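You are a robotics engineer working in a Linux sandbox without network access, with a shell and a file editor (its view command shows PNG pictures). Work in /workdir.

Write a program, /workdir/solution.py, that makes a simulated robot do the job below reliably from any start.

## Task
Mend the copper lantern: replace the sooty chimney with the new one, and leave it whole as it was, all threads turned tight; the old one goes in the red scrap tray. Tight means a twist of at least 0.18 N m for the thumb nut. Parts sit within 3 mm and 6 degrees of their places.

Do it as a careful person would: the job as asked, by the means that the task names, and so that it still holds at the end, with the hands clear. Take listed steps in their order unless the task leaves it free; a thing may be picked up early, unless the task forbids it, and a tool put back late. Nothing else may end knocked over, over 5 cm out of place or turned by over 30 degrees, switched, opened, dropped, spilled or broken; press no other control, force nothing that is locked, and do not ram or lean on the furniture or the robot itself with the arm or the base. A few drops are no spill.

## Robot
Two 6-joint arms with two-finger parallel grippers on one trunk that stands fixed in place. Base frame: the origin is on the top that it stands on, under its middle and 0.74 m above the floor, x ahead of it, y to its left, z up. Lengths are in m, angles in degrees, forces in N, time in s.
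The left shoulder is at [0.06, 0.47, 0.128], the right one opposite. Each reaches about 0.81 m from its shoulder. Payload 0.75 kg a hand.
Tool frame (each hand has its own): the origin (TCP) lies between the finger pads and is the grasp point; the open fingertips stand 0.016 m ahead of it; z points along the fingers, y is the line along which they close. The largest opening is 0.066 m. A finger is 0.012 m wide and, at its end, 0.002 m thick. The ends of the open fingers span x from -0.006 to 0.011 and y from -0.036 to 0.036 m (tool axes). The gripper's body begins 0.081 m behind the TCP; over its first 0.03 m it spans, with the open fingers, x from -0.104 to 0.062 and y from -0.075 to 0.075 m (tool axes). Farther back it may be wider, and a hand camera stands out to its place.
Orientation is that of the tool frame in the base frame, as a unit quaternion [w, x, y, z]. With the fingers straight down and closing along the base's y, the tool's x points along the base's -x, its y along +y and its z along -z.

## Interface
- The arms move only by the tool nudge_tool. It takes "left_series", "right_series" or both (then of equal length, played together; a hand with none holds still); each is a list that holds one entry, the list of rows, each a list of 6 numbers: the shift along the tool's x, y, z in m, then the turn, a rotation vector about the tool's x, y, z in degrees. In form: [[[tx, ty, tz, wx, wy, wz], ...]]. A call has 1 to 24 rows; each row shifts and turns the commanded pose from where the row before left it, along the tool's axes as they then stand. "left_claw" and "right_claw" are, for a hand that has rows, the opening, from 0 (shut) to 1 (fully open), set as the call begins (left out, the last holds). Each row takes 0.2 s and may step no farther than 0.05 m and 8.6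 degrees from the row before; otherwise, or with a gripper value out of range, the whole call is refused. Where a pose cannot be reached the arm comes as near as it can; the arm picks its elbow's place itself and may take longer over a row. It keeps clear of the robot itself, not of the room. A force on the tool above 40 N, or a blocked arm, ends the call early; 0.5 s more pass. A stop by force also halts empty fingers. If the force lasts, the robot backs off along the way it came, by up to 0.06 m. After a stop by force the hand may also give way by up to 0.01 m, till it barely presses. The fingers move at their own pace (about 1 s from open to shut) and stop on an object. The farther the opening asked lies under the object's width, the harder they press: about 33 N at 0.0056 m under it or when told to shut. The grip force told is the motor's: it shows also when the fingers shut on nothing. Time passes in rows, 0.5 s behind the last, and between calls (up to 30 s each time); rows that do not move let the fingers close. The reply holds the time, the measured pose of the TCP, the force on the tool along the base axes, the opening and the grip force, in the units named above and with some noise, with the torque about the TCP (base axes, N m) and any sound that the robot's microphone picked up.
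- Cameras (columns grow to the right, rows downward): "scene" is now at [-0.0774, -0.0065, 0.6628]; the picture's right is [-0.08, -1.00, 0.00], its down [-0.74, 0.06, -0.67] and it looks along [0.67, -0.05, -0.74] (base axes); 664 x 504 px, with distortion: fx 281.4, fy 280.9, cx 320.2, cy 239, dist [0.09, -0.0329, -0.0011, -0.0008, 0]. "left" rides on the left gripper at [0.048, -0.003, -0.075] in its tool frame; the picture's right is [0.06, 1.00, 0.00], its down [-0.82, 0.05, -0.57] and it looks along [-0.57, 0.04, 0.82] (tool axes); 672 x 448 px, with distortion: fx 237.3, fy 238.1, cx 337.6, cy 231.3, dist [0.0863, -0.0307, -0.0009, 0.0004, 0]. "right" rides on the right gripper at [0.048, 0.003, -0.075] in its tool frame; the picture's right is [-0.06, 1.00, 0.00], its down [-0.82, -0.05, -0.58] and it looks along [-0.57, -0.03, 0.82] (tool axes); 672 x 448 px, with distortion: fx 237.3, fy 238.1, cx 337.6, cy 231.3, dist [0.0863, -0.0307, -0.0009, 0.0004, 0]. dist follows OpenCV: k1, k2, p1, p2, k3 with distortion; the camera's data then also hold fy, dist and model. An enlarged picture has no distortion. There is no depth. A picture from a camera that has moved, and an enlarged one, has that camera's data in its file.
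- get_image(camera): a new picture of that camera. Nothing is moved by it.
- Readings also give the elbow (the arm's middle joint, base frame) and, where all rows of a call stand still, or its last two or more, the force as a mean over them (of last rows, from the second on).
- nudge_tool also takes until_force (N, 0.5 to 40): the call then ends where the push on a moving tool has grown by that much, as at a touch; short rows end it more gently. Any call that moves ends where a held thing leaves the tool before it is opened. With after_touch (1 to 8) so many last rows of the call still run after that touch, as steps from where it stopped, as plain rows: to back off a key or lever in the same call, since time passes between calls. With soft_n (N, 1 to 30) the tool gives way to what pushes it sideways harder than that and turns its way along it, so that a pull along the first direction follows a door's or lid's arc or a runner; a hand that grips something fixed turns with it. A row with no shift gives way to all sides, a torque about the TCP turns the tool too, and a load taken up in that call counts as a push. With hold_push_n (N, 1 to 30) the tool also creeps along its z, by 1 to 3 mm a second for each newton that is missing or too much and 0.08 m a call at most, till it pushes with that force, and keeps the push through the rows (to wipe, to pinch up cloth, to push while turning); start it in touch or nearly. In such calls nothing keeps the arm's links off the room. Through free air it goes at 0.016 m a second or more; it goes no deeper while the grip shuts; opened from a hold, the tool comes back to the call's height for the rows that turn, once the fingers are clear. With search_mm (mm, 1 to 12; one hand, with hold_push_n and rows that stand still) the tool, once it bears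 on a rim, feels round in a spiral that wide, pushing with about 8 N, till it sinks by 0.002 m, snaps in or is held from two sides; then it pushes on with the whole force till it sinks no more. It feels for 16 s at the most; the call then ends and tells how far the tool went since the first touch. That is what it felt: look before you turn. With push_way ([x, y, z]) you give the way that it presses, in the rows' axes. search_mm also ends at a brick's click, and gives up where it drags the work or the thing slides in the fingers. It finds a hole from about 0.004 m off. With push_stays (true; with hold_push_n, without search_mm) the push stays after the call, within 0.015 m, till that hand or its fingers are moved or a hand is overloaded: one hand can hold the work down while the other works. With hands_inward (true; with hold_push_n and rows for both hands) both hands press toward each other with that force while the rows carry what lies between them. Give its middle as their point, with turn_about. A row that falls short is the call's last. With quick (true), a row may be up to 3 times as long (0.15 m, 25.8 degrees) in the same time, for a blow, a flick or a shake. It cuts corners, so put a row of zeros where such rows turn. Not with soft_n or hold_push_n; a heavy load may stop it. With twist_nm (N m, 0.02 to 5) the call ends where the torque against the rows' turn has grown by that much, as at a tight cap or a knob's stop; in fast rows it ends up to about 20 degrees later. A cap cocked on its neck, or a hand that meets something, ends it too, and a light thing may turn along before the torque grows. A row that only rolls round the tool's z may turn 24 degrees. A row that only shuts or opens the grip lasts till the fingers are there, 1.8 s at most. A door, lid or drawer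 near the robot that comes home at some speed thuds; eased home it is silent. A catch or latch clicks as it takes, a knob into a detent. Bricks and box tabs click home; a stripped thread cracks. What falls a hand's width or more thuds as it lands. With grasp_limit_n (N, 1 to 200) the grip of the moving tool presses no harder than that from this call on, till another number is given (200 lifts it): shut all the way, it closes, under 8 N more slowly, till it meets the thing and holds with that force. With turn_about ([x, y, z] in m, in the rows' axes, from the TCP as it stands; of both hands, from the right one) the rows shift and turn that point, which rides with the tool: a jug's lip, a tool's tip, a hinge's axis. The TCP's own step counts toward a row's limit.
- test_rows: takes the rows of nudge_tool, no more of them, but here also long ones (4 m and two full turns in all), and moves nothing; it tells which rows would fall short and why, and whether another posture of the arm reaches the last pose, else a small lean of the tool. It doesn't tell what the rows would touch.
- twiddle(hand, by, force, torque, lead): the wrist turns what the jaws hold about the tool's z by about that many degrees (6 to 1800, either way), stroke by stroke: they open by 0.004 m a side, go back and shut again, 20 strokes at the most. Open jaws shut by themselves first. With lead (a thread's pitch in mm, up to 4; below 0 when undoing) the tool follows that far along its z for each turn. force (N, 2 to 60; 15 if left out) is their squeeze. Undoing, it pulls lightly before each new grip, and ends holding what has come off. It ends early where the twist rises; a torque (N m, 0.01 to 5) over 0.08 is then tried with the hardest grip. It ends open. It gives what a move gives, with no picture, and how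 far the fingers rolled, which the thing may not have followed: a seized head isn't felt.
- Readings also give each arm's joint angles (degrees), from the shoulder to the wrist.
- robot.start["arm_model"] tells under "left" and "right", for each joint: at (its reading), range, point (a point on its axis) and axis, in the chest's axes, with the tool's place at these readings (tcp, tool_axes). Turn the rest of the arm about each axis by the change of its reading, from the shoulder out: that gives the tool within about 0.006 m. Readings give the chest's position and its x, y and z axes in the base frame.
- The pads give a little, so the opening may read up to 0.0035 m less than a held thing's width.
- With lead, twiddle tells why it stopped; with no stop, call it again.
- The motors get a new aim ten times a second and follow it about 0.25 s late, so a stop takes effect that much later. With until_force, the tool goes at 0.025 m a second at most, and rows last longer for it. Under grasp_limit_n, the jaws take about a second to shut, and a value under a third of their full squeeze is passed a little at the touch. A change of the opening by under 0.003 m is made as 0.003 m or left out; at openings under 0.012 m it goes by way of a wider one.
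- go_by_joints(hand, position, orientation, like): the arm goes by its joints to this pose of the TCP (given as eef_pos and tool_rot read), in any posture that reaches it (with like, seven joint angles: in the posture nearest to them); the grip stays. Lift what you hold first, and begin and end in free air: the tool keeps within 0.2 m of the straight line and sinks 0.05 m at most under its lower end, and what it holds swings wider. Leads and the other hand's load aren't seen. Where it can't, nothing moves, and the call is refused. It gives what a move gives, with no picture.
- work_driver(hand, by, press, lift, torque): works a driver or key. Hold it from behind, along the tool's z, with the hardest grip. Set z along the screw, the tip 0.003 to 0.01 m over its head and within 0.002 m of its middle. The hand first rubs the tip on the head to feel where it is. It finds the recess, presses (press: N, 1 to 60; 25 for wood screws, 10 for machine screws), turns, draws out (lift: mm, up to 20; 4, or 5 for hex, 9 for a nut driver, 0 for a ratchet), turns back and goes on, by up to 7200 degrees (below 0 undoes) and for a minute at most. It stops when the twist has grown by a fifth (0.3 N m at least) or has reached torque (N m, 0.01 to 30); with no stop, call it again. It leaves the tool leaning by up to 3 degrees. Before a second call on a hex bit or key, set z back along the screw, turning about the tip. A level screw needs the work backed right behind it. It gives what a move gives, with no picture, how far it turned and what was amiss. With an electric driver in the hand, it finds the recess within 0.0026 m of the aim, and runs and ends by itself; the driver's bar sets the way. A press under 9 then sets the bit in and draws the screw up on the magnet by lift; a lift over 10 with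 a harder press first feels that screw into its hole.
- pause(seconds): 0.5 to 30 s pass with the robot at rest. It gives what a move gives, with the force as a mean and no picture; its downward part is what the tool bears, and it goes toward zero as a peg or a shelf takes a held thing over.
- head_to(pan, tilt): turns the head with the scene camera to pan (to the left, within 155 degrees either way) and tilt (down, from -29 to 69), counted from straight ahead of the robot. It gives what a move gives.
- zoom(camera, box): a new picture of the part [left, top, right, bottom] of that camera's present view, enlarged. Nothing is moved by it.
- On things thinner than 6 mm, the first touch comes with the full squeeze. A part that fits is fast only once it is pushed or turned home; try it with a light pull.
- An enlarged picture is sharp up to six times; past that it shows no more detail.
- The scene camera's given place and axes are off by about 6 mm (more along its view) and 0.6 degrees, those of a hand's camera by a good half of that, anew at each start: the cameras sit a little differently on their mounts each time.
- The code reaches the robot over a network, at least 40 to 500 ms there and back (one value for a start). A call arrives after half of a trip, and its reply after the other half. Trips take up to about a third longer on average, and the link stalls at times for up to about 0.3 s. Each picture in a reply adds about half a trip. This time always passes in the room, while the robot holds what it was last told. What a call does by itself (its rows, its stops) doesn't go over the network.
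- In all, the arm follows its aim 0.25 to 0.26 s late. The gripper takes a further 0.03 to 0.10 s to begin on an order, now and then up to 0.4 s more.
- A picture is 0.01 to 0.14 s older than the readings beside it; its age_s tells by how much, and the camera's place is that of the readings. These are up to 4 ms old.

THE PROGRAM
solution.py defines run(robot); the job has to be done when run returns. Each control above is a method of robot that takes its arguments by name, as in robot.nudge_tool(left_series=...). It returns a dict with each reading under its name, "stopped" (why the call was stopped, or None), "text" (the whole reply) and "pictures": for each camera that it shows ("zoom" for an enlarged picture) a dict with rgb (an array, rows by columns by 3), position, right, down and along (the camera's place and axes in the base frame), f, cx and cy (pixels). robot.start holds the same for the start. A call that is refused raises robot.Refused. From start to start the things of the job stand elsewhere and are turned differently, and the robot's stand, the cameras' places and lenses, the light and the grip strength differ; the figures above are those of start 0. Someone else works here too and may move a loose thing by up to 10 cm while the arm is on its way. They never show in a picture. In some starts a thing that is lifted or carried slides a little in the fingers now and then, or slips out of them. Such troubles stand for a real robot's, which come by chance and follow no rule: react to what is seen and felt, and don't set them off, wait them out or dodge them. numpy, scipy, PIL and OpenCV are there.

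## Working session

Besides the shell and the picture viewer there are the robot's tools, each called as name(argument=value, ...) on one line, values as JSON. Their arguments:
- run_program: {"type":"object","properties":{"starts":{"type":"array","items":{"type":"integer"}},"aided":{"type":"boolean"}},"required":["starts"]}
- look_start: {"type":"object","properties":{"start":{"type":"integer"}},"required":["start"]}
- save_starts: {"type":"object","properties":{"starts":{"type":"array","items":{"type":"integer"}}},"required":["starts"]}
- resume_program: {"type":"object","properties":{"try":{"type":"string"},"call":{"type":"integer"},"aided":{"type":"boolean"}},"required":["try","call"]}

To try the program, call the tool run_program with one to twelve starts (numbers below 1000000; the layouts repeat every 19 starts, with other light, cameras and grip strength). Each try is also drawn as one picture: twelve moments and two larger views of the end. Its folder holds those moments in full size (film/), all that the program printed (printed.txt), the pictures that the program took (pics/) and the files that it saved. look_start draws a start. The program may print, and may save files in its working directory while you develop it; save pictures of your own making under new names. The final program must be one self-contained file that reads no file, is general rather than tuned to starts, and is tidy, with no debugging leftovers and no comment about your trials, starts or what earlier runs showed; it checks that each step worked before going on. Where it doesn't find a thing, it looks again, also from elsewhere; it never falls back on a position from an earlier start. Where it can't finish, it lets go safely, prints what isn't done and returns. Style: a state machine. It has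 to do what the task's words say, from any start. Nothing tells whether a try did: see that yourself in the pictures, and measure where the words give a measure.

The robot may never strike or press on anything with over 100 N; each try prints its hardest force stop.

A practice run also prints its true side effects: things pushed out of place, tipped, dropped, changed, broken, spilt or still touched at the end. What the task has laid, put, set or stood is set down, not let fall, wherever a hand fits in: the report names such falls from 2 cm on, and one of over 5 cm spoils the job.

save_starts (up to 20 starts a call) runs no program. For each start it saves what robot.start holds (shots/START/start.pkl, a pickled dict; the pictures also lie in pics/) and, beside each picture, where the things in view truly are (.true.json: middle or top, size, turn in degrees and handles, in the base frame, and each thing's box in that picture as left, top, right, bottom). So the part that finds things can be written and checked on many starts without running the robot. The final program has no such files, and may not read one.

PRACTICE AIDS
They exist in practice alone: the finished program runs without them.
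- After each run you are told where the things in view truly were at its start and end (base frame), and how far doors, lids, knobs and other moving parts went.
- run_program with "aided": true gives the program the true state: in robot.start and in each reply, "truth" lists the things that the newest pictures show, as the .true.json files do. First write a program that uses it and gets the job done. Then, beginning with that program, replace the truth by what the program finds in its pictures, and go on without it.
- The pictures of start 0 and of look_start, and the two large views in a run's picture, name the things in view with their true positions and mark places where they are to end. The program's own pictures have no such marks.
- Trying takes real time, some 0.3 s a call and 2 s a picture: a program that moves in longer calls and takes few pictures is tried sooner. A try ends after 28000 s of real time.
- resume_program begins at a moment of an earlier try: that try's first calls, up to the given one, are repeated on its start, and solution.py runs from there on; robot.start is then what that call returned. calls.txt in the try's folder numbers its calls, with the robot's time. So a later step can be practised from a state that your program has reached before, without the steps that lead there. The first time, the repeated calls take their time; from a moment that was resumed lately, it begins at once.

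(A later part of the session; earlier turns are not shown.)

```bash
cd /workdir; cat src/a_geom.py src/b_shapes.py src/c_vision.py
```

```text
"""Mends the copper lantern: takes it apart, scraps the sooty chimney, fits the new one and builds it up again."""
from collections import Counter
from enum import Enum, auto

import cv2
import numpy as np
from scipy.spatial import ConvexHull, cKDTree
from scipy.spatial.transform import Rotation

MM = 0.001
DEG = np.pi / 180
UP = np.array([0.0, 0.0, 1.0])
FLAT = np.array([1.0, 1.0, 0.0])


# ----------------------------------------------------------------------------
# Poses (4 x 4 matrices; m and radians)
# ----------------------------------------------------------------------------

def rot(vector):
    return cv2.Rodrigues(np.array(vector, float))[0]


def rotvec(matrix):
    return Rotation.from_matrix(matrix[:3, :3]).as_rotvec()


def pose(place=(0, 0, 0), axes=None):
    T = np.eye(4)
    T[:3, 3] = place
    if axes is not None:
        T[:3, :3] = axes[:3, :3]
    return T


def inv(T):
    return pose(-T[:3, :3].T @ T[:3, 3], T[:3, :3].T)


def apply(T, points):
    return np.asarray(points, float) @ T[:3, :3].T + T[:3, 3]


def shifted(T, by):
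    return pose(T[:3, 3] + by, T)


def norm(vector):
    return float(np.linalg.norm(vector))


def unit(vectors):
    return vectors / np.maximum(np.linalg.norm(vectors, axis=-1, keepdims=True), 1e-12)


def wrap(angle, period=2 * np.pi):
    return (angle + period / 2) % period - period / 2


def bearing(vector):
    return float(np.arctan2(vector[1], vector[0]))


def tilt(T):
    return float(np.arccos(np.clip(T[2, 2], -1, 1)))


def upright(place, yaw=0.0):
    return pose(place, rot(UP * yaw))


def fingers_down(yaw, lean=0.0):
    """Tool axes with the camera facing along yaw and the fingers leaning that way from straight down."""
    return rot(UP * yaw) @ rot([0, -lean, 0]) @ np.diag([-1.0, 1.0, -1.0])


def gap(start, end):
    """The shift and the turn, in the base's axes, that lead from one pose to another."""
    return np.r_[end[:3, 3] - start[:3, 3], rotvec(end[:3, :3] @ start[:3, :3].T)]


def grid(length, width, pitch):
    """Level points all over a rectangle around the origin."""
    xs, ys = (np.linspace(-size / 2, size / 2, round(size / pitch) + 1) for size in (length, width))
    return np.array([[x, y, 0.0] for x in xs for y in ys])
from a_geom import *
# ----------------------------------------------------------------------------
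# Shapes of the things (mm; each has its origin in the middle of its underside)
# ----------------------------------------------------------------------------

FAR = 0.04


def circle(radius, z, x=0.0, sides=32):
    a = np.arange(sides) * 2 * np.pi / sides
    return np.stack([x + radius * np.cos(a), radius * np.sin(a), np.full(sides, float(z))], 1)


def oblong(length, width, radius, z):
    corners = circle(radius / np.cos(np.pi / 16), z, sides=16) @ rot(UP * np.pi / 16)
    return corners + np.sign(corners) * [length / 2 - radius, width / 2 - radius, 0]


def rim(radius, z, x=0.0, sides=32):
    points = circle(radius, z, x, sides)
    return np.vstack([points, points[:1]]), UP


def lathe(profile, x=0.0, sides=32):
    return np.vstack([circle(radius, z, x, sides) for radius, z in profile])


def block(length, width, bottom, top, x=0.0, y=0.0):
    return np.array([[x + i * length / 2, y + j * width / 2, z] for i in (-1, 1) for j in (-1, 1) for z in (bottom, top)])


def hoop(radius, wire, z):
    section = circle(wire, 0, radius, 10)
    cuts = [section @ rot([0, k * np.pi / 6, 0]).T + [0, 0, z] for k in range(13)]
    return [np.vstack(pair) for pair in zip(cuts, cuts[1:])]


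class Shape:
    """Convex solids, lines on their faces (each with its face's normal), and masks: solids without useful edges."""

    def __init__(self, solids, lines=(), masks=(), crease=40):
        self.solids = [points * MM for points in (*solids, *masks)]
        self.hulls, edges = [], []
        for k, points in enumerate(self.solids):
            hull = ConvexHull(points)
            middle = hull.points.mean(0)
            planes = hull.equations[np.unique(hull.equations.round(5), axis=0, return_index=True)[1]]
            self.hulls.append((middle, np.linalg.norm(hull.points - middle, axis=1).max(), planes))
            for i, neighbours in enumerate(hull.neighbors):
                for j in neighbours[neighbours > i]:
                    n0, n1 = hull.equations[i, :3], hull.equations[j, :3]
                    if n0 @ n1 < 0.99999:
                        a, b = np.intersect1d(hull.simplices[i], hull.simplices[j])
                        shown = k < len(solids)
                        edges.append((hull.points[a], hull.points[b], n0 * shown, n1 * shown, n0 @ n1 < np.cos(crease * DEG)))
        for points, normal in lines:
            edges += [(a * MM, b * MM, normal, normal, True) for a, b in zip(points, points[1:])]
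        self.a, self.b, self.n0, self.n1, self.sharp = (np.array(column) for column in zip(*edges))
        points = np.vstack([np.linspace(a, b, int(norm(b - a) / (5 * MM)) + 2) for a, b in zip(self.a, self.b)])
        points = points[np.argsort(-np.linalg.norm(points - points.mean(0), axis=1))]
        self.top = points[:, 2].max()
        self.middle = (points.min(0) + points.max(0)) / 2
        self.radius = np.linalg.norm(points - self.middle, axis=1).max()
        self.points = points[np.unique((points / (5 * MM)).round(), axis=0, return_index=True)[1]]

    def distance(self, points):
        """How far, at least, the nearest of these points lies outside the shape."""
        least = FAR
        for middle, radius, planes in self.hulls:
            near = points[np.linalg.norm(points - middle, axis=1) < radius + least]
            if len(near):
                least = min(least, (near @ planes[:, :3].T + planes[:, 3]).max(1).min())
        return least

    def outline(self, eye):
        """The ends of the edges that show from eye (in the shape's frame)."""
        front0 = np.einsum("ij,ij->i", self.n0, eye - self.a) > 0
        front1 = np.einsum("ij,ij->i", self.n1, eye - self.a) > 0
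        shown = (front0 != front1) | (self.sharp & front0)
        return self.a[shown], self.b[shown]

    def hides(self, eye, points, grow):
        """Which of the points lie behind this shape, grown by that much."""
        hidden = np.zeros(len(points), bool)
        rays = points - eye
        ways = unit(rays)
        for middle, radius, planes in self.hulls:
            near = np.flatnonzero(np.linalg.norm(np.cross(ways, middle - eye), axis=1) < radius + 2 * abs(grow))
            height = planes[:, :3] @ eye + planes[:, 3] - grow
            rate = rays[near] @ planes[:, :3].T
            at = -height / np.where(np.abs(rate) < 1e-12, 1e-12, rate)
            enters = np.where(rate < 0, at, 0).max(1, initial=0)
            leaves = np.where(rate >= 0, at, 1).min(1, initial=1)
            hidden[near[enters < leaves]] = True
        return hidden


ROD_X = 50
FOOT = Shape([lathe([(65, 0), (66, 4), (62.7, 30), (58.1, 38)], sides=48), lathe([(22.2, 38), (22.2, 48)])]
             + [lathe([(2.7, 38), (2.87, 176.8), (2.2, 178)], x, 16) for x in (-ROD_X, ROD_X)],
             [rim(17.7, 48)], [lathe([(7, 38), (7, 48), (3, 58)], sides=8)], crease=45)
CHIMNEY = Shape([lathe([(15.85, 0), (15.85, 72)])], [rim(12.7, 72)])
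GLOBE = Shape([lathe([(28.4, 0), (28.4, 90)])], [rim(24, 90)])
COWL = Shape([lathe([(29.5, 6), (29.5, 9), (21.9, 11.9)], sides=40),
              lathe([(21.9, 11.9), (22, 29.3), (19, 37), (3, 40)], sides=40)], [], [lathe([(22.5, 0), (22.5, 6)], sides=16)])
YOKE = Shape([np.vstack([block(124, 19.9, 0.5, 4.5), block(123, 18.9, 0, 5)])],
             [rim(3.6, 5, x, 20) for x in (-ROD_X, ROD_X)], hoop(12.5, 3.3, 20), crease=60)
NUT = Shape([lathe([(6.5, 0), (6.5, 5)], sides=12), lathe([(13, 5), (13, 15)], sides=12)], [rim(3.2, 15, sides=12)])

FINGER_EDGE = np.array([[12.7, 10.9, -5], [8.4, 1.6, 16], [8.4, -0.15, 16], [-1.5, -0.15, 16], [-16.6, 4.2, -26]])
FINGER_BODY = [np.vstack([FINGER_EDGE, [[-1.5, 1.6, 16], [16, 3, -20], [16, 18, -20], [-28, 7, -58], [-28, 36, -58], [16, 7, -58], [16, 36, -58]]]),
               np.array([[x, y, z] for x, z in ((16, -20), (25, -28), (31, -42), (30, -66), (0, -66)) for y in (4, 36)], float)]
FINGER_EDGES = {side: Shape([], [(FINGER_EDGE * [1, side, 1], np.array([1.0, 0, 0]))]) for side in (-1, 1)}
FINGERS = {side: Shape([points * [1, side, 1] for points in FINGER_BODY]) for side in (-1, 1)}
PALM = Shape([block(72, 150, -111, -81), block(104, 56, -135, -81, -52), block(30, 28, -110, -66, 47), block(70, 66, -225, -111)])
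FOREARM = Shape([block(50, 56, 0, 320), block(72, 48, 190, 270, 11)])
TRAY_WALL = [oblong(130 - 2 * inset, 100 - 2 * inset, 10.5 - inset, z) for inset, z in ((0, 3), (0, 24), (2.6, 24.5), (2.6, 3))]
TRAY = Shape([np.vstack([oblong(125, 95, 8, 0), TRAY_WALL[0]])], [(np.vstack([ring, ring[:1]]), UP) for ring in TRAY_WALL[1:3]],
             [np.vstack([ring[[k - 1, k]] for ring in TRAY_WALL]) for k in range(16)], crease=120)
MAST = Shape([lathe([(55, 0), (55, 60)], sides=12), lathe([(35, 60), (35, 600)], sides=8)])
ARM_BASE = Shape([lathe([(125, 0), (125, 25)], sides=8), lathe([(80, 25), (80, 80), (50, 170)], sides=8)])
BOARD_SIZE = np.array([620, 330]) * MM
BOARD = Shape([block(*BOARD_SIZE / MM, -1, 0)])
from b_shapes import *
# ----------------------------------------------------------------------------
# Seeing: shapes are fitted to the edges in a picture
# ----------------------------------------------------------------------------

class View:
    """A picture without distortion, and the pose of its camera (x right, y down, z along)."""

    def __init__(self, picture):
        rgb = np.ascontiguousarray(picture["rgb"], np.uint8)
        self.f, self.centre = float(picture["f"]), np.array([picture["cx"], picture["cy"]], float)
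        if picture.get("dist") is not None:
            lens = np.array([[self.f, 0, self.centre[0]], [0, picture["fy"], self.centre[1]], [0, 0, 1]])
            plain = lens.copy()
            plain[1, 1] = self.f
            rgb = cv2.undistort(rgb, lens, np.array(picture["dist"], float), None, plain)
        axes = np.array([picture["right"], picture["down"], picture["along"]], float).T
        self.pose = pose(picture["position"], Rotation.from_matrix(axes).as_matrix())
        self.rgb = rgb
        self.size = np.array(rgb.shape[1::-1])
        level = np.log(cv2.GaussianBlur(rgb.astype(np.float32), (0, 0), 0.9) + 20)
        r, g, b = cv2.split(level)
        self.tones = cv2.merge([(r + g + b) / 3, 1.5 * (r - g), (r + g) / 2 - b])

    def project(self, points):
        local = apply(inv(self.pose), points)
        return self.f * local[..., :2] / np.maximum(local[..., 2:], 1e-4) + self.centre

    def on_level(self, pixels, z):
        """Where the rays through these pixels meet the level plane at height z."""
        flat = (np.asarray(pixels, float) - self.centre) / self.f
        rays = np.concatenate([flat, np.ones(flat.shape[:-1] + (1,))], -1) @ self.pose[:3, :3].T
        return self.pose[:3, 3] + rays * (z - self.pose[2, 3]) / np.minimum(rays[..., 2:], -1e-3)

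    def shows(self, points, border=4):
        pixels = self.project(points)
        return np.all((pixels > border) & (pixels < self.size - 1 - border), -1)

    def tone_at(self, points):
        columns, rows = self.project(points[self.shows(points)]).astype(int).T
        return np.median(self.tones[rows, columns], 0)

    def silhouette(self, things):
        mask = np.zeros(self.size[::-1], np.uint8)
        for shape, T in things:
            for points in shape.solids:
                pixels = np.clip(self.project(apply(T, points)), -9999, 9999).round().astype(np.int32)
                cv2.fillConvexPoly(mask, cv2.convexHull(pixels), 1)
        return mask

    def match(self, likeness, shape, T):
        """Slides a shape on its level to where likeness is high within its silhouette and low around it."""
        inside = cv2.morphologyEx(self.silhouette([(shape, T)]), cv2.MORPH_OPEN, np.ones((3, 3)))
        if not inside.any():
            return 0.0, T
        reach = int(np.sqrt(inside.sum()) / 2) + 2
        around = cv2.dilate(inside, np.ones((reach | 1, reach | 1))) - inside
        x, y, w, h = cv2.boundingRect(around | inside)
        template = (inside / inside.sum() - around / max(around.sum(), 1))[y:y + h, x:x + w].astype(np.float32)
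        window = np.pad(likeness, reach)[y:y + h + 2 * reach, x:x + w + 2 * reach]
        _, score, _, corner = cv2.minMaxLoc(cv2.matchTemplate(window, template, cv2.TM_CCORR))
        place = self.on_level(self.project(T[:3, 3]) + corner - reach, T[2, 3])
        return score, pose(place, T)

    def edge_points(self, things, others=(), spacing=5.0):
        """Points on the visible edges of things, a list of (shape, pose), with the edges' directions."""
        eye = self.pose[:3, 3]
        points, ways = [], []
        for shape, T in things:
            a, b = (apply(T, ends) for ends in shape.outline(apply(inv(T), eye)))
            length = np.minimum(np.linalg.norm(self.project(a) - self.project(b), axis=1), 1500)
            total = np.cumsum(length)
            marks = np.arange(spacing / 2, total[-1] if len(total) else 0, spacing)
            k = np.searchsorted(total, marks)
            points.append(b[k] + (a[k] - b[k]) * ((total[k] - marks) / length[k])[:, None])
            ways.append(unit(b[k] - a[k]))
        points, ways = np.vstack(points), np.vstack(ways)
        keep = self.shows(points)
        points, ways = points[keep], ways[keep]
        for group, grow in ((things, -0.1 * MM), (others, 0.7 * MM)):
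            for shape, T in group:
                keep = ~shape.hides(apply(inv(T), eye), apply(inv(T), points), grow)
                points, ways = points[keep], ways[keep]
        return points, ways

    def normals(self, points, ways):
        pixels = self.project(points)
        along = unit(self.project(points + 0.1 * MM * ways) - pixels)
        return pixels, along[:, ::-1] * [1, -1]

    def steps_across(self, pixels, normals, reach):
        """For each pixel, the offsets along its normal and the strengths of the tone steps there."""
        offsets = np.arange(-reach - 2, reach + 3, dtype=float)
        grid = pixels[:, None] + normals[:, None] * offsets[None, :, None]
        side = (normals[:, ::-1] * [1, -1])[:, None]
        tones = sum(cv2.remap(self.tones, (grid + k * side).astype(np.float32), None, cv2.INTER_LINEAR,
                              borderMode=cv2.BORDER_REPLICATE) for k in (-2, 0, 2)) / 3
        slope = np.linalg.norm(tones[:, 2:] - tones[:, :-2], axis=2) / 2
        before, here, after = slope[:, :-2], slope[:, 1:-1], slope[:, 2:]
        peak = (here >= before) & (here > after) & (here > 0.012)
        fine = np.clip(0.5 * (before - after) / np.minimum(before - 2 * here + after, -1e-9), -0.5, 0.5)
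        return offsets[2:-2] + fine, np.where(peak, here / (here + 0.03), 0)

    def best_shifts(self, pixels, normals, reach, count):
        """The shifts in the picture, up to reach pixels, that lay these edge pixels best on the picture's edges."""
        scale = int(np.clip(reach // 20, 2, 4))
        small = cv2.resize(self.tones, None, fx=1 / scale, fy=1 / scale, interpolation=cv2.INTER_AREA)
        gx, gy = cv2.Sobel(small, -1, 1, 0, scale=1 / 8), cv2.Sobel(small, -1, 0, 1, scale=1 / 8)
        xx, yy, xy = (gx * gx).sum(2), (gy * gy).sum(2), (gx * gy).sum(2)
        field = cv2.GaussianBlur(cv2.merge([xx - yy, 2 * xy]) / (xx + yy + 0.03 ** 2)[..., None], (0, 0), 1.0)
        r = int(reach // scale) + 1
        field = np.pad(field, ((r, r), (r, r), (0, 0)))
        score = np.zeros((2 * r + 1, 2 * r + 1), np.float32)
        cells = np.clip(((pixels + 0.5) // scale).astype(int), 0, np.array(small.shape[1::-1]) - 1)
        for (u, v), (nx, ny) in zip(cells, normals):
            patch = field[v:v + 2 * r + 1, u:u + 2 * r + 1]
            score += patch[..., 0] * (nx * nx - ny * ny) + patch[..., 1] * (2 * nx * ny)
        peaks = np.argwhere(score >= cv2.dilate(score, np.ones((5, 5))))
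        peaks = peaks[np.argsort(-score[peaks[:, 0], peaks[:, 1]])[:count]]
        return (peaks[:, ::-1] - r) * float(scale)

    def refine(self, things, others, frame, spread, move, widths):
        """Improves move, a shift and turn of things in the axes of frame; gives it with the share of edges met."""
        share, count = 0.0, 0
        for width in widths:
            M = frame @ pose(move[:3], rot(move[3:])) @ inv(frame)
            points, ways = self.edge_points([(shape, M @ T) for shape, T in things], others)
            count = len(points)
            if count < 12:
                return move, 0.0, count
            pixels, normals = self.normals(points, ways)
            offsets, strength = self.steps_across(pixels, normals, int(2.5 * width + 1))
            rate = self.rates(apply(inv(M @ frame), points), frame, move)
            rate = np.einsum("ik,ikj->ij", normals, rate)
            step = np.zeros(6)
            for sigma in width * np.array([1.0, 0.85, 0.7, 0.6]):
                likely = strength * np.exp(-0.5 * ((offsets - (rate @ step)[:, None]) / sigma) ** 2)
                total = likely.sum(1) + 1e-9
                aim = (likely * offsets).sum(1) / total
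                weight = total / (total + 0.15) / (2 * sigma) ** 2
                normal = rate.T @ (rate * weight[:, None]) + np.diag(spread ** -2.0)
                step = np.linalg.solve(normal, rate.T @ (weight * aim) - move * spread ** -2.0)
            move = move + step
            miss = (offsets - (rate @ step)[:, None]) / 1.5
            share = float((np.minimum(strength / 0.45, 1) * np.exp(-0.5 * miss ** 2)).max(1).mean())
        return move, share, count

    def rates(self, local, frame, move):
        """How the pixels of these points change with each of the six numbers of move."""
        def pixels(m):
            return self.project(apply(frame @ pose(m[:3], rot(m[3:])), local))
        now = pixels(move)
        return np.stack([(pixels(move + 1e-5 * e) - now) / 1e-5 for e in np.eye(6)], -1)

    def fit(self, things, others, frame, spread, search=0.0, guesses=3):
        """Moves things as one body onto the picture's edges.

        spread is how far they may shift along (m) and turn about (rad) the axes of frame; search is how far
        off (m) they may be across the view. Gives the motion and the share of their edges that were found.
        """
        spread = np.maximum(np.array(spread, float), 1e-6)
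        starts = [np.zeros(6)]
        points, ways = self.edge_points(things, others)
        if len(points) < 12:
            return np.eye(4), 0.0
        if search:
            depth = np.median(apply(inv(self.pose), points)[:, 2])
            rate = self.rates(apply(inv(frame), points), frame, starts[0]).reshape(-1, 6)
            normal = rate.T @ rate / len(points) + np.diag(spread ** -2.0) * 25
            for shift in self.best_shifts(*self.normals(points, ways), min(search * self.f / depth, 250), guesses):
                if norm(shift) > 4:
                    starts.append(np.linalg.solve(normal, rate.T @ np.tile(shift, len(points)) / len(points)))
        tries = [self.refine(things, others, frame, spread, move, (7, 4, 2.5, 1.6)) for move in starts]
        move = max(tries, key=lambda t: t[1] * min(1.0, 1.5 * t[2] / len(points)))[0]
        move, share, _ = self.refine(things, others, frame, spread, move, (2.0, 1.3, 1.1))
        return frame @ pose(move[:3], rot(move[3:])) @ inv(frame), share


class Camera:
    def __init__(self, robot, name):
        self.robot, self.name = robot, name
        self.lens = View(robot.start["pictures"][name])

    def picture(self, points, margin):
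        """An enlarged picture that takes in these points."""
        lens = self.lens
        points = np.vstack([points + margin * way for way in np.vstack([np.eye(3), -np.eye(3)])])
        pixels = (lens.project(points) - lens.centre) * 1.04 + lens.centre
        middle = (pixels.min(0) + pixels.max(0)) / 2
        low = np.clip(np.minimum(pixels.min(0), middle - [60, 40]), [70, 0], lens.size - [190, 80])
        high = np.clip(pixels.max(0), low + [120, 80], lens.size - [70, 0])
        return View(self.robot.zoom(camera=self.name, box=[int(x) for x in (*low, *high)])["pictures"]["zoom"])
```

```bash
cd /workdir; cat full.py dev/h.py dev/ed.py dev/dv.py lg.sh build.py; ls runs; ls runs/027_start13 | head -100 | tr '\n' ' '
```

```text
import sys; sys.path[:0]=['/workdir/dev']
from h import *
def run(robot):
    robot,J=resume(robot)
    try: J.run(State.DECIDE if J.ready else State.PREPARE)
    except Exception: flush('end'); print(traceback.format_exc()[-1500:])
"""Dev harness: traces hands, saves overlays, checkpoints."""
import sys,pickle,time,traceback; sys.path[:0]=['/workdir/src','/workdir/dev']
from g_job import *
import c_vision
from rec import Rec
from PIL import Image
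np.set_printoptions(suppress=True,linewidth=200,precision=1)
S=dict(k=0,fits=[],views=None,robot=None)
def f6(g): return np.r_[g[:3]/MM,g[3:]/DEG].round(1)
def wrapm(cls,name,after=None,before=None):
    f=getattr(cls,name)
    def g(self,*a,**k):
        if before: before(self,*a,**k)
        r=None
        try: r=f(self,*a,**k); return r
        finally:
            if after: after(self,r,*a,**k)
    setattr(cls,name,g)
def sent(A,r,aims,opening=None,**o):
    R=A.reply; who=[f.name for f in traceback.extract_stack() if f.name not in('g','sent','follow','inch')][-2:]
    ex=[l for l in R['text'].split('\n') if not l.startswith(('left_','right_','time','chest','head','right joints','left joints'))]
    print(f"  #{S['robot'].n} {R['time']} {A.name[0]} {'/'.join(who)} {len(aims)}",(A.tool[:3,3]/MM).round(1),'lag',((A.joints-A.aim)/DEG).round(1),'F',A.force,'Tz',A.torque[2],'w',round(A.width/MM,1),*ex)
def fitted(v,r,things,others,frame,spread,search=0,*a,**k):
    if r is not None: S['fits'].append((v,v.pose.copy(),things,others,frame,spread,search,r))
def flush(tag):
    F=S['fits']; S['fits']=[]
    if not F: return
    v=F[-1][0]; im=v.rgb.copy(); keep=v.pose; best={}
    for f in F:
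        key=tuple(id(t[0]) for t in f[2])
        if f[0] is v and (key not in best or f[-1][1]>best[key][-1][1]): best[key]=f
    rec=[]
    for (_,P,things,others,frame,spread,search,(M,sh)),col in zip(best.values(),[(0,255,0),(0,255,255),(255,0,255)]*3):
        v.pose=P; p,_=v.edge_points([(s,M@T) for s,T in things],others,spacing=5)
        for u in np.round(v.project(p)).astype(int): im[u[1],u[0]]=col
        tag+=f' {sh:.2f}'; print('      fit',S['k'],len(p),round(sh,2),f6(gap(frame,M@frame)))
        nm=lambda L:[(NAMES.get(id(s)),T) for s,T in L]
        rec.append(dict(pose=P,things=nm(things),others=nm(others),frame=frame,spread=spread,search=search,M=M,share=sh))
    v.pose=keep
    cv2.putText(im,f"{S['k']} {tag}",(3,14),0,0.5,(255,255,0),1)
    Image.fromarray(im).save(f"o{S['k']:03d}.jpg",quality=92,subsampling=0)
    pickle.dump(dict(k=S['k'],tag=tag,call=S['robot'].n,png=cv2.imencode('.png',v.rgb)[1],f=v.f,centre=v.centre,fits=rec),S['views']); S['views'].flush()
    S['k']+=1
def looked(A,r,part,*a,**k):
    flush(part.name); t=getattr(S['robot'],'last',{}).get('truth')
    if t:
        p=A.held or part; L=[x for x in (t['things'] if isinstance(t,dict) else t) if 'centre' in x]; c=apply(p.pose,p.shape.middle)
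        M=sorted([x for x in L if p.name in x['name'] and 'leaf' not in x['name']],key=lambda x:norm(c-x['centre']))[:1]+[x for x in L if x['name']=='lantern foot' and p is not A.world.foot]
        print('      true',*[(np.array(x['centre'])/MM).astype(int) for x in M])
    print('    look',part.name,(part.pose[:3,3]/MM).round(1),round(bearing(part.pose[:3,0])/DEG,1),'rise',round(A.rise/MM,1),'skew',(rotvec(A.skew)/DEG).round(1),
      *(['held',(A.held.local[:3,3]/MM).round(1),(A.held.local[:2,2]/DEG).round(1),'to seat',f6(gap(A.held.seat,inv(A.world.foot.pose)@A.held.pose))[:3]] if A.held else []),*(['local',f6(gap(part.seat,part.local))[:3],round(tilt(part.local)/DEG,1)] if part.base is A.world.foot else []))
import b_shapes
NAMES={id(v):k for k,v in vars(b_shapes).items() if isinstance(v,Shape)}
for k in(-1,1): NAMES[id(FINGERS[k])]=f'FINGERS[{k}]'; NAMES[id(FINGER_EDGES[k])]=f'FINGER_EDGES[{k}]'
wrapm(Arm,'send',sent); wrapm(View,'fit',fitted); wrapm(Hand,'look',looked)
wrapm(Hand,'calibrate',lambda A,r:(flush('calib'),print('calib',f6(gap(A.given,A.mount)))))
def t0(*a,**k): S['t']=time.process_time()
wrapm(Hand,'travel',lambda A,r,*a,**k:print('    travel',round(time.process_time()-S['t'],1),'s'),t0)
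wrapm(Hand,'pick',None,lambda A,p,y,l:print('PICK',p.name,(p.pose[:3,3]/MM).round(),'yaw',round(wrap(bearing((p.pose@p.grasp(y,0))[:3,0])+np.pi-A.outward(p.pose))/DEG),'lean',round(l/DEG)))
wrapm(Hand,'place',None,lambda A,g,y,b=None:print('PLACE',A.held.name,(g[:3,3]/MM).round(),b and b.name,'yaw',round(wrap(bearing(((b.pose@g) if b else g)[:3,0])+y-A.outward((b.pose@g) if b else g))/DEG)))
for n in('pull','push'): wrapm(Hand,n,None,lambda A,g:print('SLIDE',(A.world.foot.pose[:3,3]/MM).round(),'to',(g[:3,3]/MM).round()))
for n in('unscrew','run_down','tighten'):
    if hasattr(Hand,n): wrapm(Hand,n,None,lambda A,p,*a,n=n:print(n.upper(),round(p.seat[0,3]/MM)))
wrapm(Search,'find',lambda s,r,p:(flush('find '+p.name),print('FIND',p.name,r,(p.pose[:3,3]/MM).round() if r else '',round(tilt(p.pose)/DEG) if r else '')))
wrapm(Camera,'picture',None,lambda *a:flush('-'))
class P(pickle.Pickler):
    def persistent_id(s,o):
        if o is S['robot']: return 'robot'
        if isinstance(o,Shape): return NAMES[id(o)]
class U(pickle.Unpickler):
    def persistent_load(s,n): return S['robot'] if n=='robot' else eval(n)
View.__getstate__=lambda v:{k:x for k,x in vars(v).items() if k not in('rgb','tones')}
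def keep(obj):
    n=S['robot'].n; P(open(f'{n}.st','wb')).dump(obj); print('KEEP',n)
def begin(robot,state=None):
    S['robot']=robot=Rec(robot); sys.stdout=open('dbg.txt','w',buffering=1); S['views']=open('views.pkl','wb'); S['k']=0
    if not state: return robot,None
    robot.n=int(state.split('/')[1])
    return robot,U(open(f'/workdir/runs/{state}.st','rb')).load()
def from_truth(W,robot):
    T={t['name']:t for t in (robot.start['truth']['things'] if isinstance(robot.start['truth'],dict) else robot.start['truth'])}
    for p,n in ((W.foot,'brass yoke'),(W.new,'new chimney'),(W.tray,'scrap')): p.put(upright([*T[n].get('centre',T[n].get('top'))[:2],.01],T[n]['yaw']*DEG))
def snap(R,part,tag='snap'):
    g=R.world.group(part)
    v=R.picture(np.vstack([apply(p.pose,p.shape.points) for p in g]),10*MM)
    v.fit([(p.shape,p.pose) for p in g],R.world.shapes(g)+R.fingers(R.tool,R.width),pose(apply(part.pose,part.shape.middle)),[6*MM]*3+[1*DEG]*3,10*MM); flush(tag+' '+part.name)

def entered(J):
    flush('-')
    if S['robot'] is not None and S.get('views'): keep(J)
wrapm(Job,'decide',lambda J,r:print('=====',r and r.name,J.hand.reply['time'],'cpu',round(time.process_time())),entered)
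for n in('survey','recover','give_up'): wrapm(Job,n,None,lambda J,n=n:print('=====',n,J.hand.reply['time']))
wrapm(Search,'misses',lambda s,r,p:r and print('MISSES',p.name))
wrapm(Hand,'turn_nut',lambda A,r,n,a,firm=False:r is not None and print('    twist',round(a/DEG),round(r,3),'h',round(A.above_seat(n)/MM,2)))
def resume(robot):
    import glob
    t=robot.start['time']
    if t<1: robot,_=begin(robot); return robot,Job(robot)
    C=[]
    for f in sorted(glob.glob('/workdir/runs/*/*.st'),reverse=True):
        try: r=U(open(f,'rb')).load().hand.reply
        except Exception: continue
        C.append((max(abs(r['time']-t)-8,0)+300*norm(np.subtract(r['right_eef_pos'],robot.start['right_eef_pos'])),f[14:-3]))
    m,name=min(C,key=lambda c:round(c[0],2)); print('resumed',name,round(m,2))
    robot,J=begin(robot,name)
    for p,q in zip(J.world.parts,World().parts): vars(p).update({k:v for k,v in vars(q).items() if k not in('base','local','doubted')})
    for k,v in dict(ready=True,regrip=False,drags={},tightened=[],troubles=Counter()).items(): vars(J).setdefault(k,v)
    return robot,J
def sub(f,a,b):
    f='/workdir/'+f; s=open(f).read(); assert s.count(a)==1,(f,a,s.count(a)); open(f,'w').write(s.replace(a,b))
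def cut(f,a,b,new):
    f='/workdir/'+f; s=open(f).read(); i=s.index(a); j=s.index(b,i) if b else len(s); open(f,'w').write(s[:i]+new+s[j:])
import sys; sys.path[:0]=['/workdir/src','/workdir/dev']
from c_vision import *
import rec,time
from PIL import Image, ImageDraw
np.set_printoptions(suppress=True,linewidth=200,precision=2)
def rd(d,h):
    q=d[h+'_tool_rot']; return pose(d[h+'_eef_pos'],Rotation.from_quat([q[1],q[2],q[3],q[0]]).as_matrix())
def draw(v,things,others=(),text='',img=None,col=(0,255,0)):
    im=v.rgb.copy() if img is None else img
    p,_=v.edge_points(things,others,spacing=4)
    for u in np.round(v.project(p)).astype(int): im[u[1],u[0]]=col
    if text: cv2.putText(im,text,(3,14),0,0.5,(255,255,0),1)
    return im
def sheet(ims,cols=2,sc=1,fn='/workdir/v/a.png'):
    ims=[cv2.resize(i,None,fx=sc,fy=sc,interpolation=cv2.INTER_AREA) if sc!=1 else i for i in ims]
    h=max(i.shape[0] for i in ims); w=max(i.shape[1] for i in ims)
    W=np.zeros((h*((len(ims)+cols-1)//cols),w*cols,3),np.uint8)
    for k,i in enumerate(ims): W[h*(k//cols):h*(k//cols)+i.shape[0],w*(k%cols):w*(k%cols)+i.shape[1]]=i
    Image.fromarray(W).save(fn)
import pickle,glob
def views(run):
    run=glob.glob(f'/workdir/runs/{run}*')[0]; f=open(run+'/views.pkl','rb'); V={}
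    while True:
        try: d=pickle.load(f)
        except Exception: return V
        V[d['k']]=d
def mk(d,i=-1,moved=True):
    F=d['fits'][i]; P=inv(F['M'])@F['pose'] if moved else F['pose']
    return View(dict(rgb=cv2.imdecode(d['png'],1),f=d['f'],cx=d['centre'][0],cy=d['centre'][1],position=P[:3,3],right=P[:3,0],down=P[:3,1],along=P[:3,2]))
#!/bin/bash
cat /workdir/runs/$1*/dbg.txt | tr -s ' ' | sed 's/\[ /[/g; s/ \]/]/g'
import glob,re,sys
out=[]
for f in sorted(glob.glob('/workdir/src/[a-g]_*.py')):
    out.append(re.sub(r'^from [a-g]_\w+ import \*\n','',open(f).read(),flags=re.M).strip('\n'))
open(sys.argv[1] if len(sys.argv)>1 else '/workdir/solution.py','w').write('\n\n\n'.join(out)+'\n')
002_start0
003_start0
004_start0
005_start0
006_start0
007_start0
008_start0
009_start0
010_start0
011_start0
012_start0
013_start0
014_start0
015_start6
016_start6
017_start6
018_start4
019_start4
021_start0
021_start12
021_start13
021_start20
021_start24
021_start28
021_start35
021_start8
022_start0
022_start13
022_start4
022_start6
023_start0
024_start4
025_start4
026_start4
027_start13
1022.st 1055.st 354.st 368.st 385.st 400.st 437.st 448.st 475.st 488.st 509.st 520.st 700.st 715.st 742.st 885.st 927.st 964.st 993.st calls.txt dbg.txt film film.png log.pkl o000.jpg o001.jpg o002.jpg o003.jpg o004.jpg o005.jpg o006.jpg o007.jpg o008.jpg o009.jpg o010.jpg o011.jpg o012.jpg o013.jpg o014.jpg o015.jpg o016.jpg o017.jpg o018.jpg o019.jpg o020.jpg o021.jpg o022.jpg o023.jpg o024.jpg o025.jpg o026.jpg o027.jpg o028.jpg o029.jpg o030.jpg o031.jpg o032.jpg o033.jpg o034.jpg o035.jpg o036.jpg o037.jpg o038.jpg o039.jpg o040.jpg o041.jpg o042.jpg o043.jpg o044.jpg o045.jpg o046.jpg o047.jpg o048.jpg o049.jpg o050.jpg o051.jpg o052.jpg o053.jpg o054.jpg o055.jpg o056.jpg o057.jpg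 o058.jpg o059.jpg o060.jpg o061.jpg o062.jpg o063.jpg o064.jpg o065.jpg o066.jpg o067.jpg o068.jpg o069.jpg o070.jpg o071.jpg o072.jpg o073.jpg o074.jpg o075.jpg 
```

```bash
cd /workdir; ./lg.sh 027 | grep -nE "KEEP|=====|PICK|PLACE|RUN_DOWN|TIGHTEN|UNSCREW|:" | grep -v "^[0-9]*: #" | grep -vE "fit |true |look |travel|twist|FIND" | head -80
```

```text
1:KEEP 354
2:===== PUT_ON 530.6 cpu 1
3:PICK new chimney [270. 97. 10.] yaw 0 lean 20
22:KEEP 368
23:===== PUT_ON 548.2 cpu 4
24:PLACE new chimney [391. -165. 10.] None yaw 0
44:KEEP 385
45:===== PUT_ON 570.0 cpu 7
46:PICK new chimney [391. -165. 10.] yaw -1 lean 0
66:KEEP 400
67:===== PUT_ON 588.9 cpu 10
68:PLACE new chimney [0. 0. 38.] lantern yaw 10
125:KEEP 437
126:===== PUT_ON 626.6 cpu 14
127:PICK globe [98. -256. 10.] yaw -2 lean 0
143:KEEP 448
144:===== PUT_ON 643.1 cpu 17
145:PLACE globe [0. 0. 38.] lantern yaw 0
189:KEEP 475
190:===== PUT_ON 675.7 cpu 21
191:PICK cowl [2. -207. 10.] yaw 0 lean 0
209:KEEP 488
210:===== PUT_ON 694.5 cpu 24
211:PLACE cowl [0. 0. 122.] lantern yaw 0
249:KEEP 509
250:===== PUT_ON 720.7 cpu 30
251:PICK yoke [203. -274. 10.] yaw 1 lean 0
267:KEEP 520
268:===== PUT_ON 736.8 cpu 32
269:PLACE yoke [0. 0. 162.] lantern yaw -20
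538:KEEP 700
539:===== PUT_ON 915.0 cpu 43
540:PICK thumb nut [117. -174. 10.] yaw -1 lean 0
560:KEEP 715
561:===== PUT_ON 936.9 cpu 48
562:PLACE thumb nut [-50. 0. 167.] lantern yaw -2
607:KEEP 742
608:===== RUN_DOWN 968.5 cpu 54
609:RUN_DOWN -50
809:RUN_DOWN: the thumb nut is not between the fingers
810:===== recover 1136.8
813:===== survey 1142.3
835:KEEP 885
836:===== RUN_DOWN 1163.2 cpu 66
837:RUN_DOWN -50
881:RUN_DOWN: the thumb nut is not between the fingers
882:===== recover 1195.9
885:===== survey 1201.4
908:KEEP 927
909:===== RUN_DOWN 1223.7 cpu 76
910:RUN_DOWN -50
948:RUN_DOWN: stopped in row 2 (right hand): the held thing left the tool; the commanded pose is now the measured one
949:===== recover 1251.2
952:===== survey 1256.2
975:KEEP 964
976:===== RUN_DOWN 1273.1 cpu 86
977:RUN_DOWN -50
1002:RUN_DOWN: stopped in row 2 (right hand): the held thing left the tool; the commanded pose is now the measured one
1003:===== recover 1294.9
1006:===== survey 1299.8
1028:KEEP 993
1029:===== RUN_DOWN 1316.1 cpu 94
1030:RUN_DOWN -50
1055:RUN_DOWN: stopped in row 2 (right hand): the held thing left the tool; the commanded pose is now the measured one
1056:===== recover 1336.5
1059:===== survey 1341.5
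1081:KEEP 1022
1082:===== RUN_DOWN 1357.6 cpu 103
1083:RUN_DOWN -50
1114:RUN_DOWN: stopped in row 2 (right hand): the held thing left the tool; the commanded pose is now the measured one
1115:===== recover 1382.4
1118:===== survey 1387.4
1140:KEEP 1055
1141:===== RUN_DOWN 1402.3 cpu 111
1142:RUN_DOWN -50
1169:RUN_DOWN: stopped in row 2 (right hand): the held thing left the tool; the commanded pose is now the measured one
1170:===== give_up 1426.0
1177:Not done: the thumb nut is not in its place; the thumb nuts are not tightened.
```

```bash
cd /workdir; ./lg.sh 027 | sed -n '/KEEP 742/,/KEEP 885/p' | grep -E "twist|look|true|Trouble|RUN_DOWN|left the" | awk '{ if ($1=="twist") printf "%s:%s(%s) ", $2,$3,$5; else print "\n" $0 }' | cut -c1-1800
```

```text
===== RUN_DOWN 968.5 cpu 54

RUN_DOWN -50

 true [219 -107 190] [255 -72 100]

 look thumb nut [222. -113.4 182.8] 46.0 rise -2.8 skew [-0.3 -2.6 0.] local [-0.5 0.5 5.8] 0.1

 true [219 -107 190] [255 -72 100]

 look thumb nut [221.7 -113.1 183.7] 46.1 rise -1.8 skew [-0. -2.7 0.] local [-0.9 0.4 6.7] 0.3
75:0.04(6.0) 75:0.058(5.79) 75:-0.003(5.58) 75:0.056(5.38) 75:0.1(5.17) 75:0.029(4.96) 75:0.035(4.75) 75:0.085(4.54) 75:0.074(4.33) 75:0.057(4.13) 75:0.074(3.92) 75:0.07(3.71) 75:0.087(3.5) 75:0.053(3.29) 75:0.054(3.08) 75:0.087(2.88) 75:0.051(2.67) 75:0.053(2.46) 75:0.068(2.25) 75:0.086(2.04) 75:0.047(1.83) 75:0.092(1.63) 75:0.075(1.42) 75:0.084(1.21) 30:0.058(1.13) 30:0.069(1.04) 30:0.08(0.96) 30:0.06(0.88) 30:0.047(0.79) 30:0.065(0.71) 30:0.08(0.63) 30:0.064(0.54) 30:0.066(0.46) 30:0.07(0.38) 30:0.052(0.29) 30:0.048(0.21) 30:0.06(0.13) 30:0.065(0.04) 30:0.06(0.0) 30:0.03(0.0) 30:0.042(0.0) 30:0.08(0.0) 30:0.075(0.0) 30:0.06(0.0) 30:0.053(0.0) 30:0.031(0.0) 30:0.078(0.0) 30:0.07(0.0) 30:0.074(0.0) 30:0.049(0.0) 30:0.058(0.0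) 30:0.075(0.0) 30:0.06(0.0) 30:0.066(0.0) 30:0.073(0.0) 30:0.085(0.0) 30:0.044(0.0) 30:0.1(0.0) 30:0.073(0.0) 30:0.082(0.0) 30:0.072(0.0) 30:0.055(0.0) 30:0.073(0.0) 30:0.091(0.0) 
RUN_DOWN: the thumb nut is not between the fingers

 true [254 -72 100]

 look lantern [259.2 -78.6 10.] 43.9 rise -2.8 skew [-0.2 -2.8 0.]

 true [254 -72 100]

 look lantern [259.9 -77.8 10.] 43.9 rise -2.8 skew [0. -3. 0.]
```

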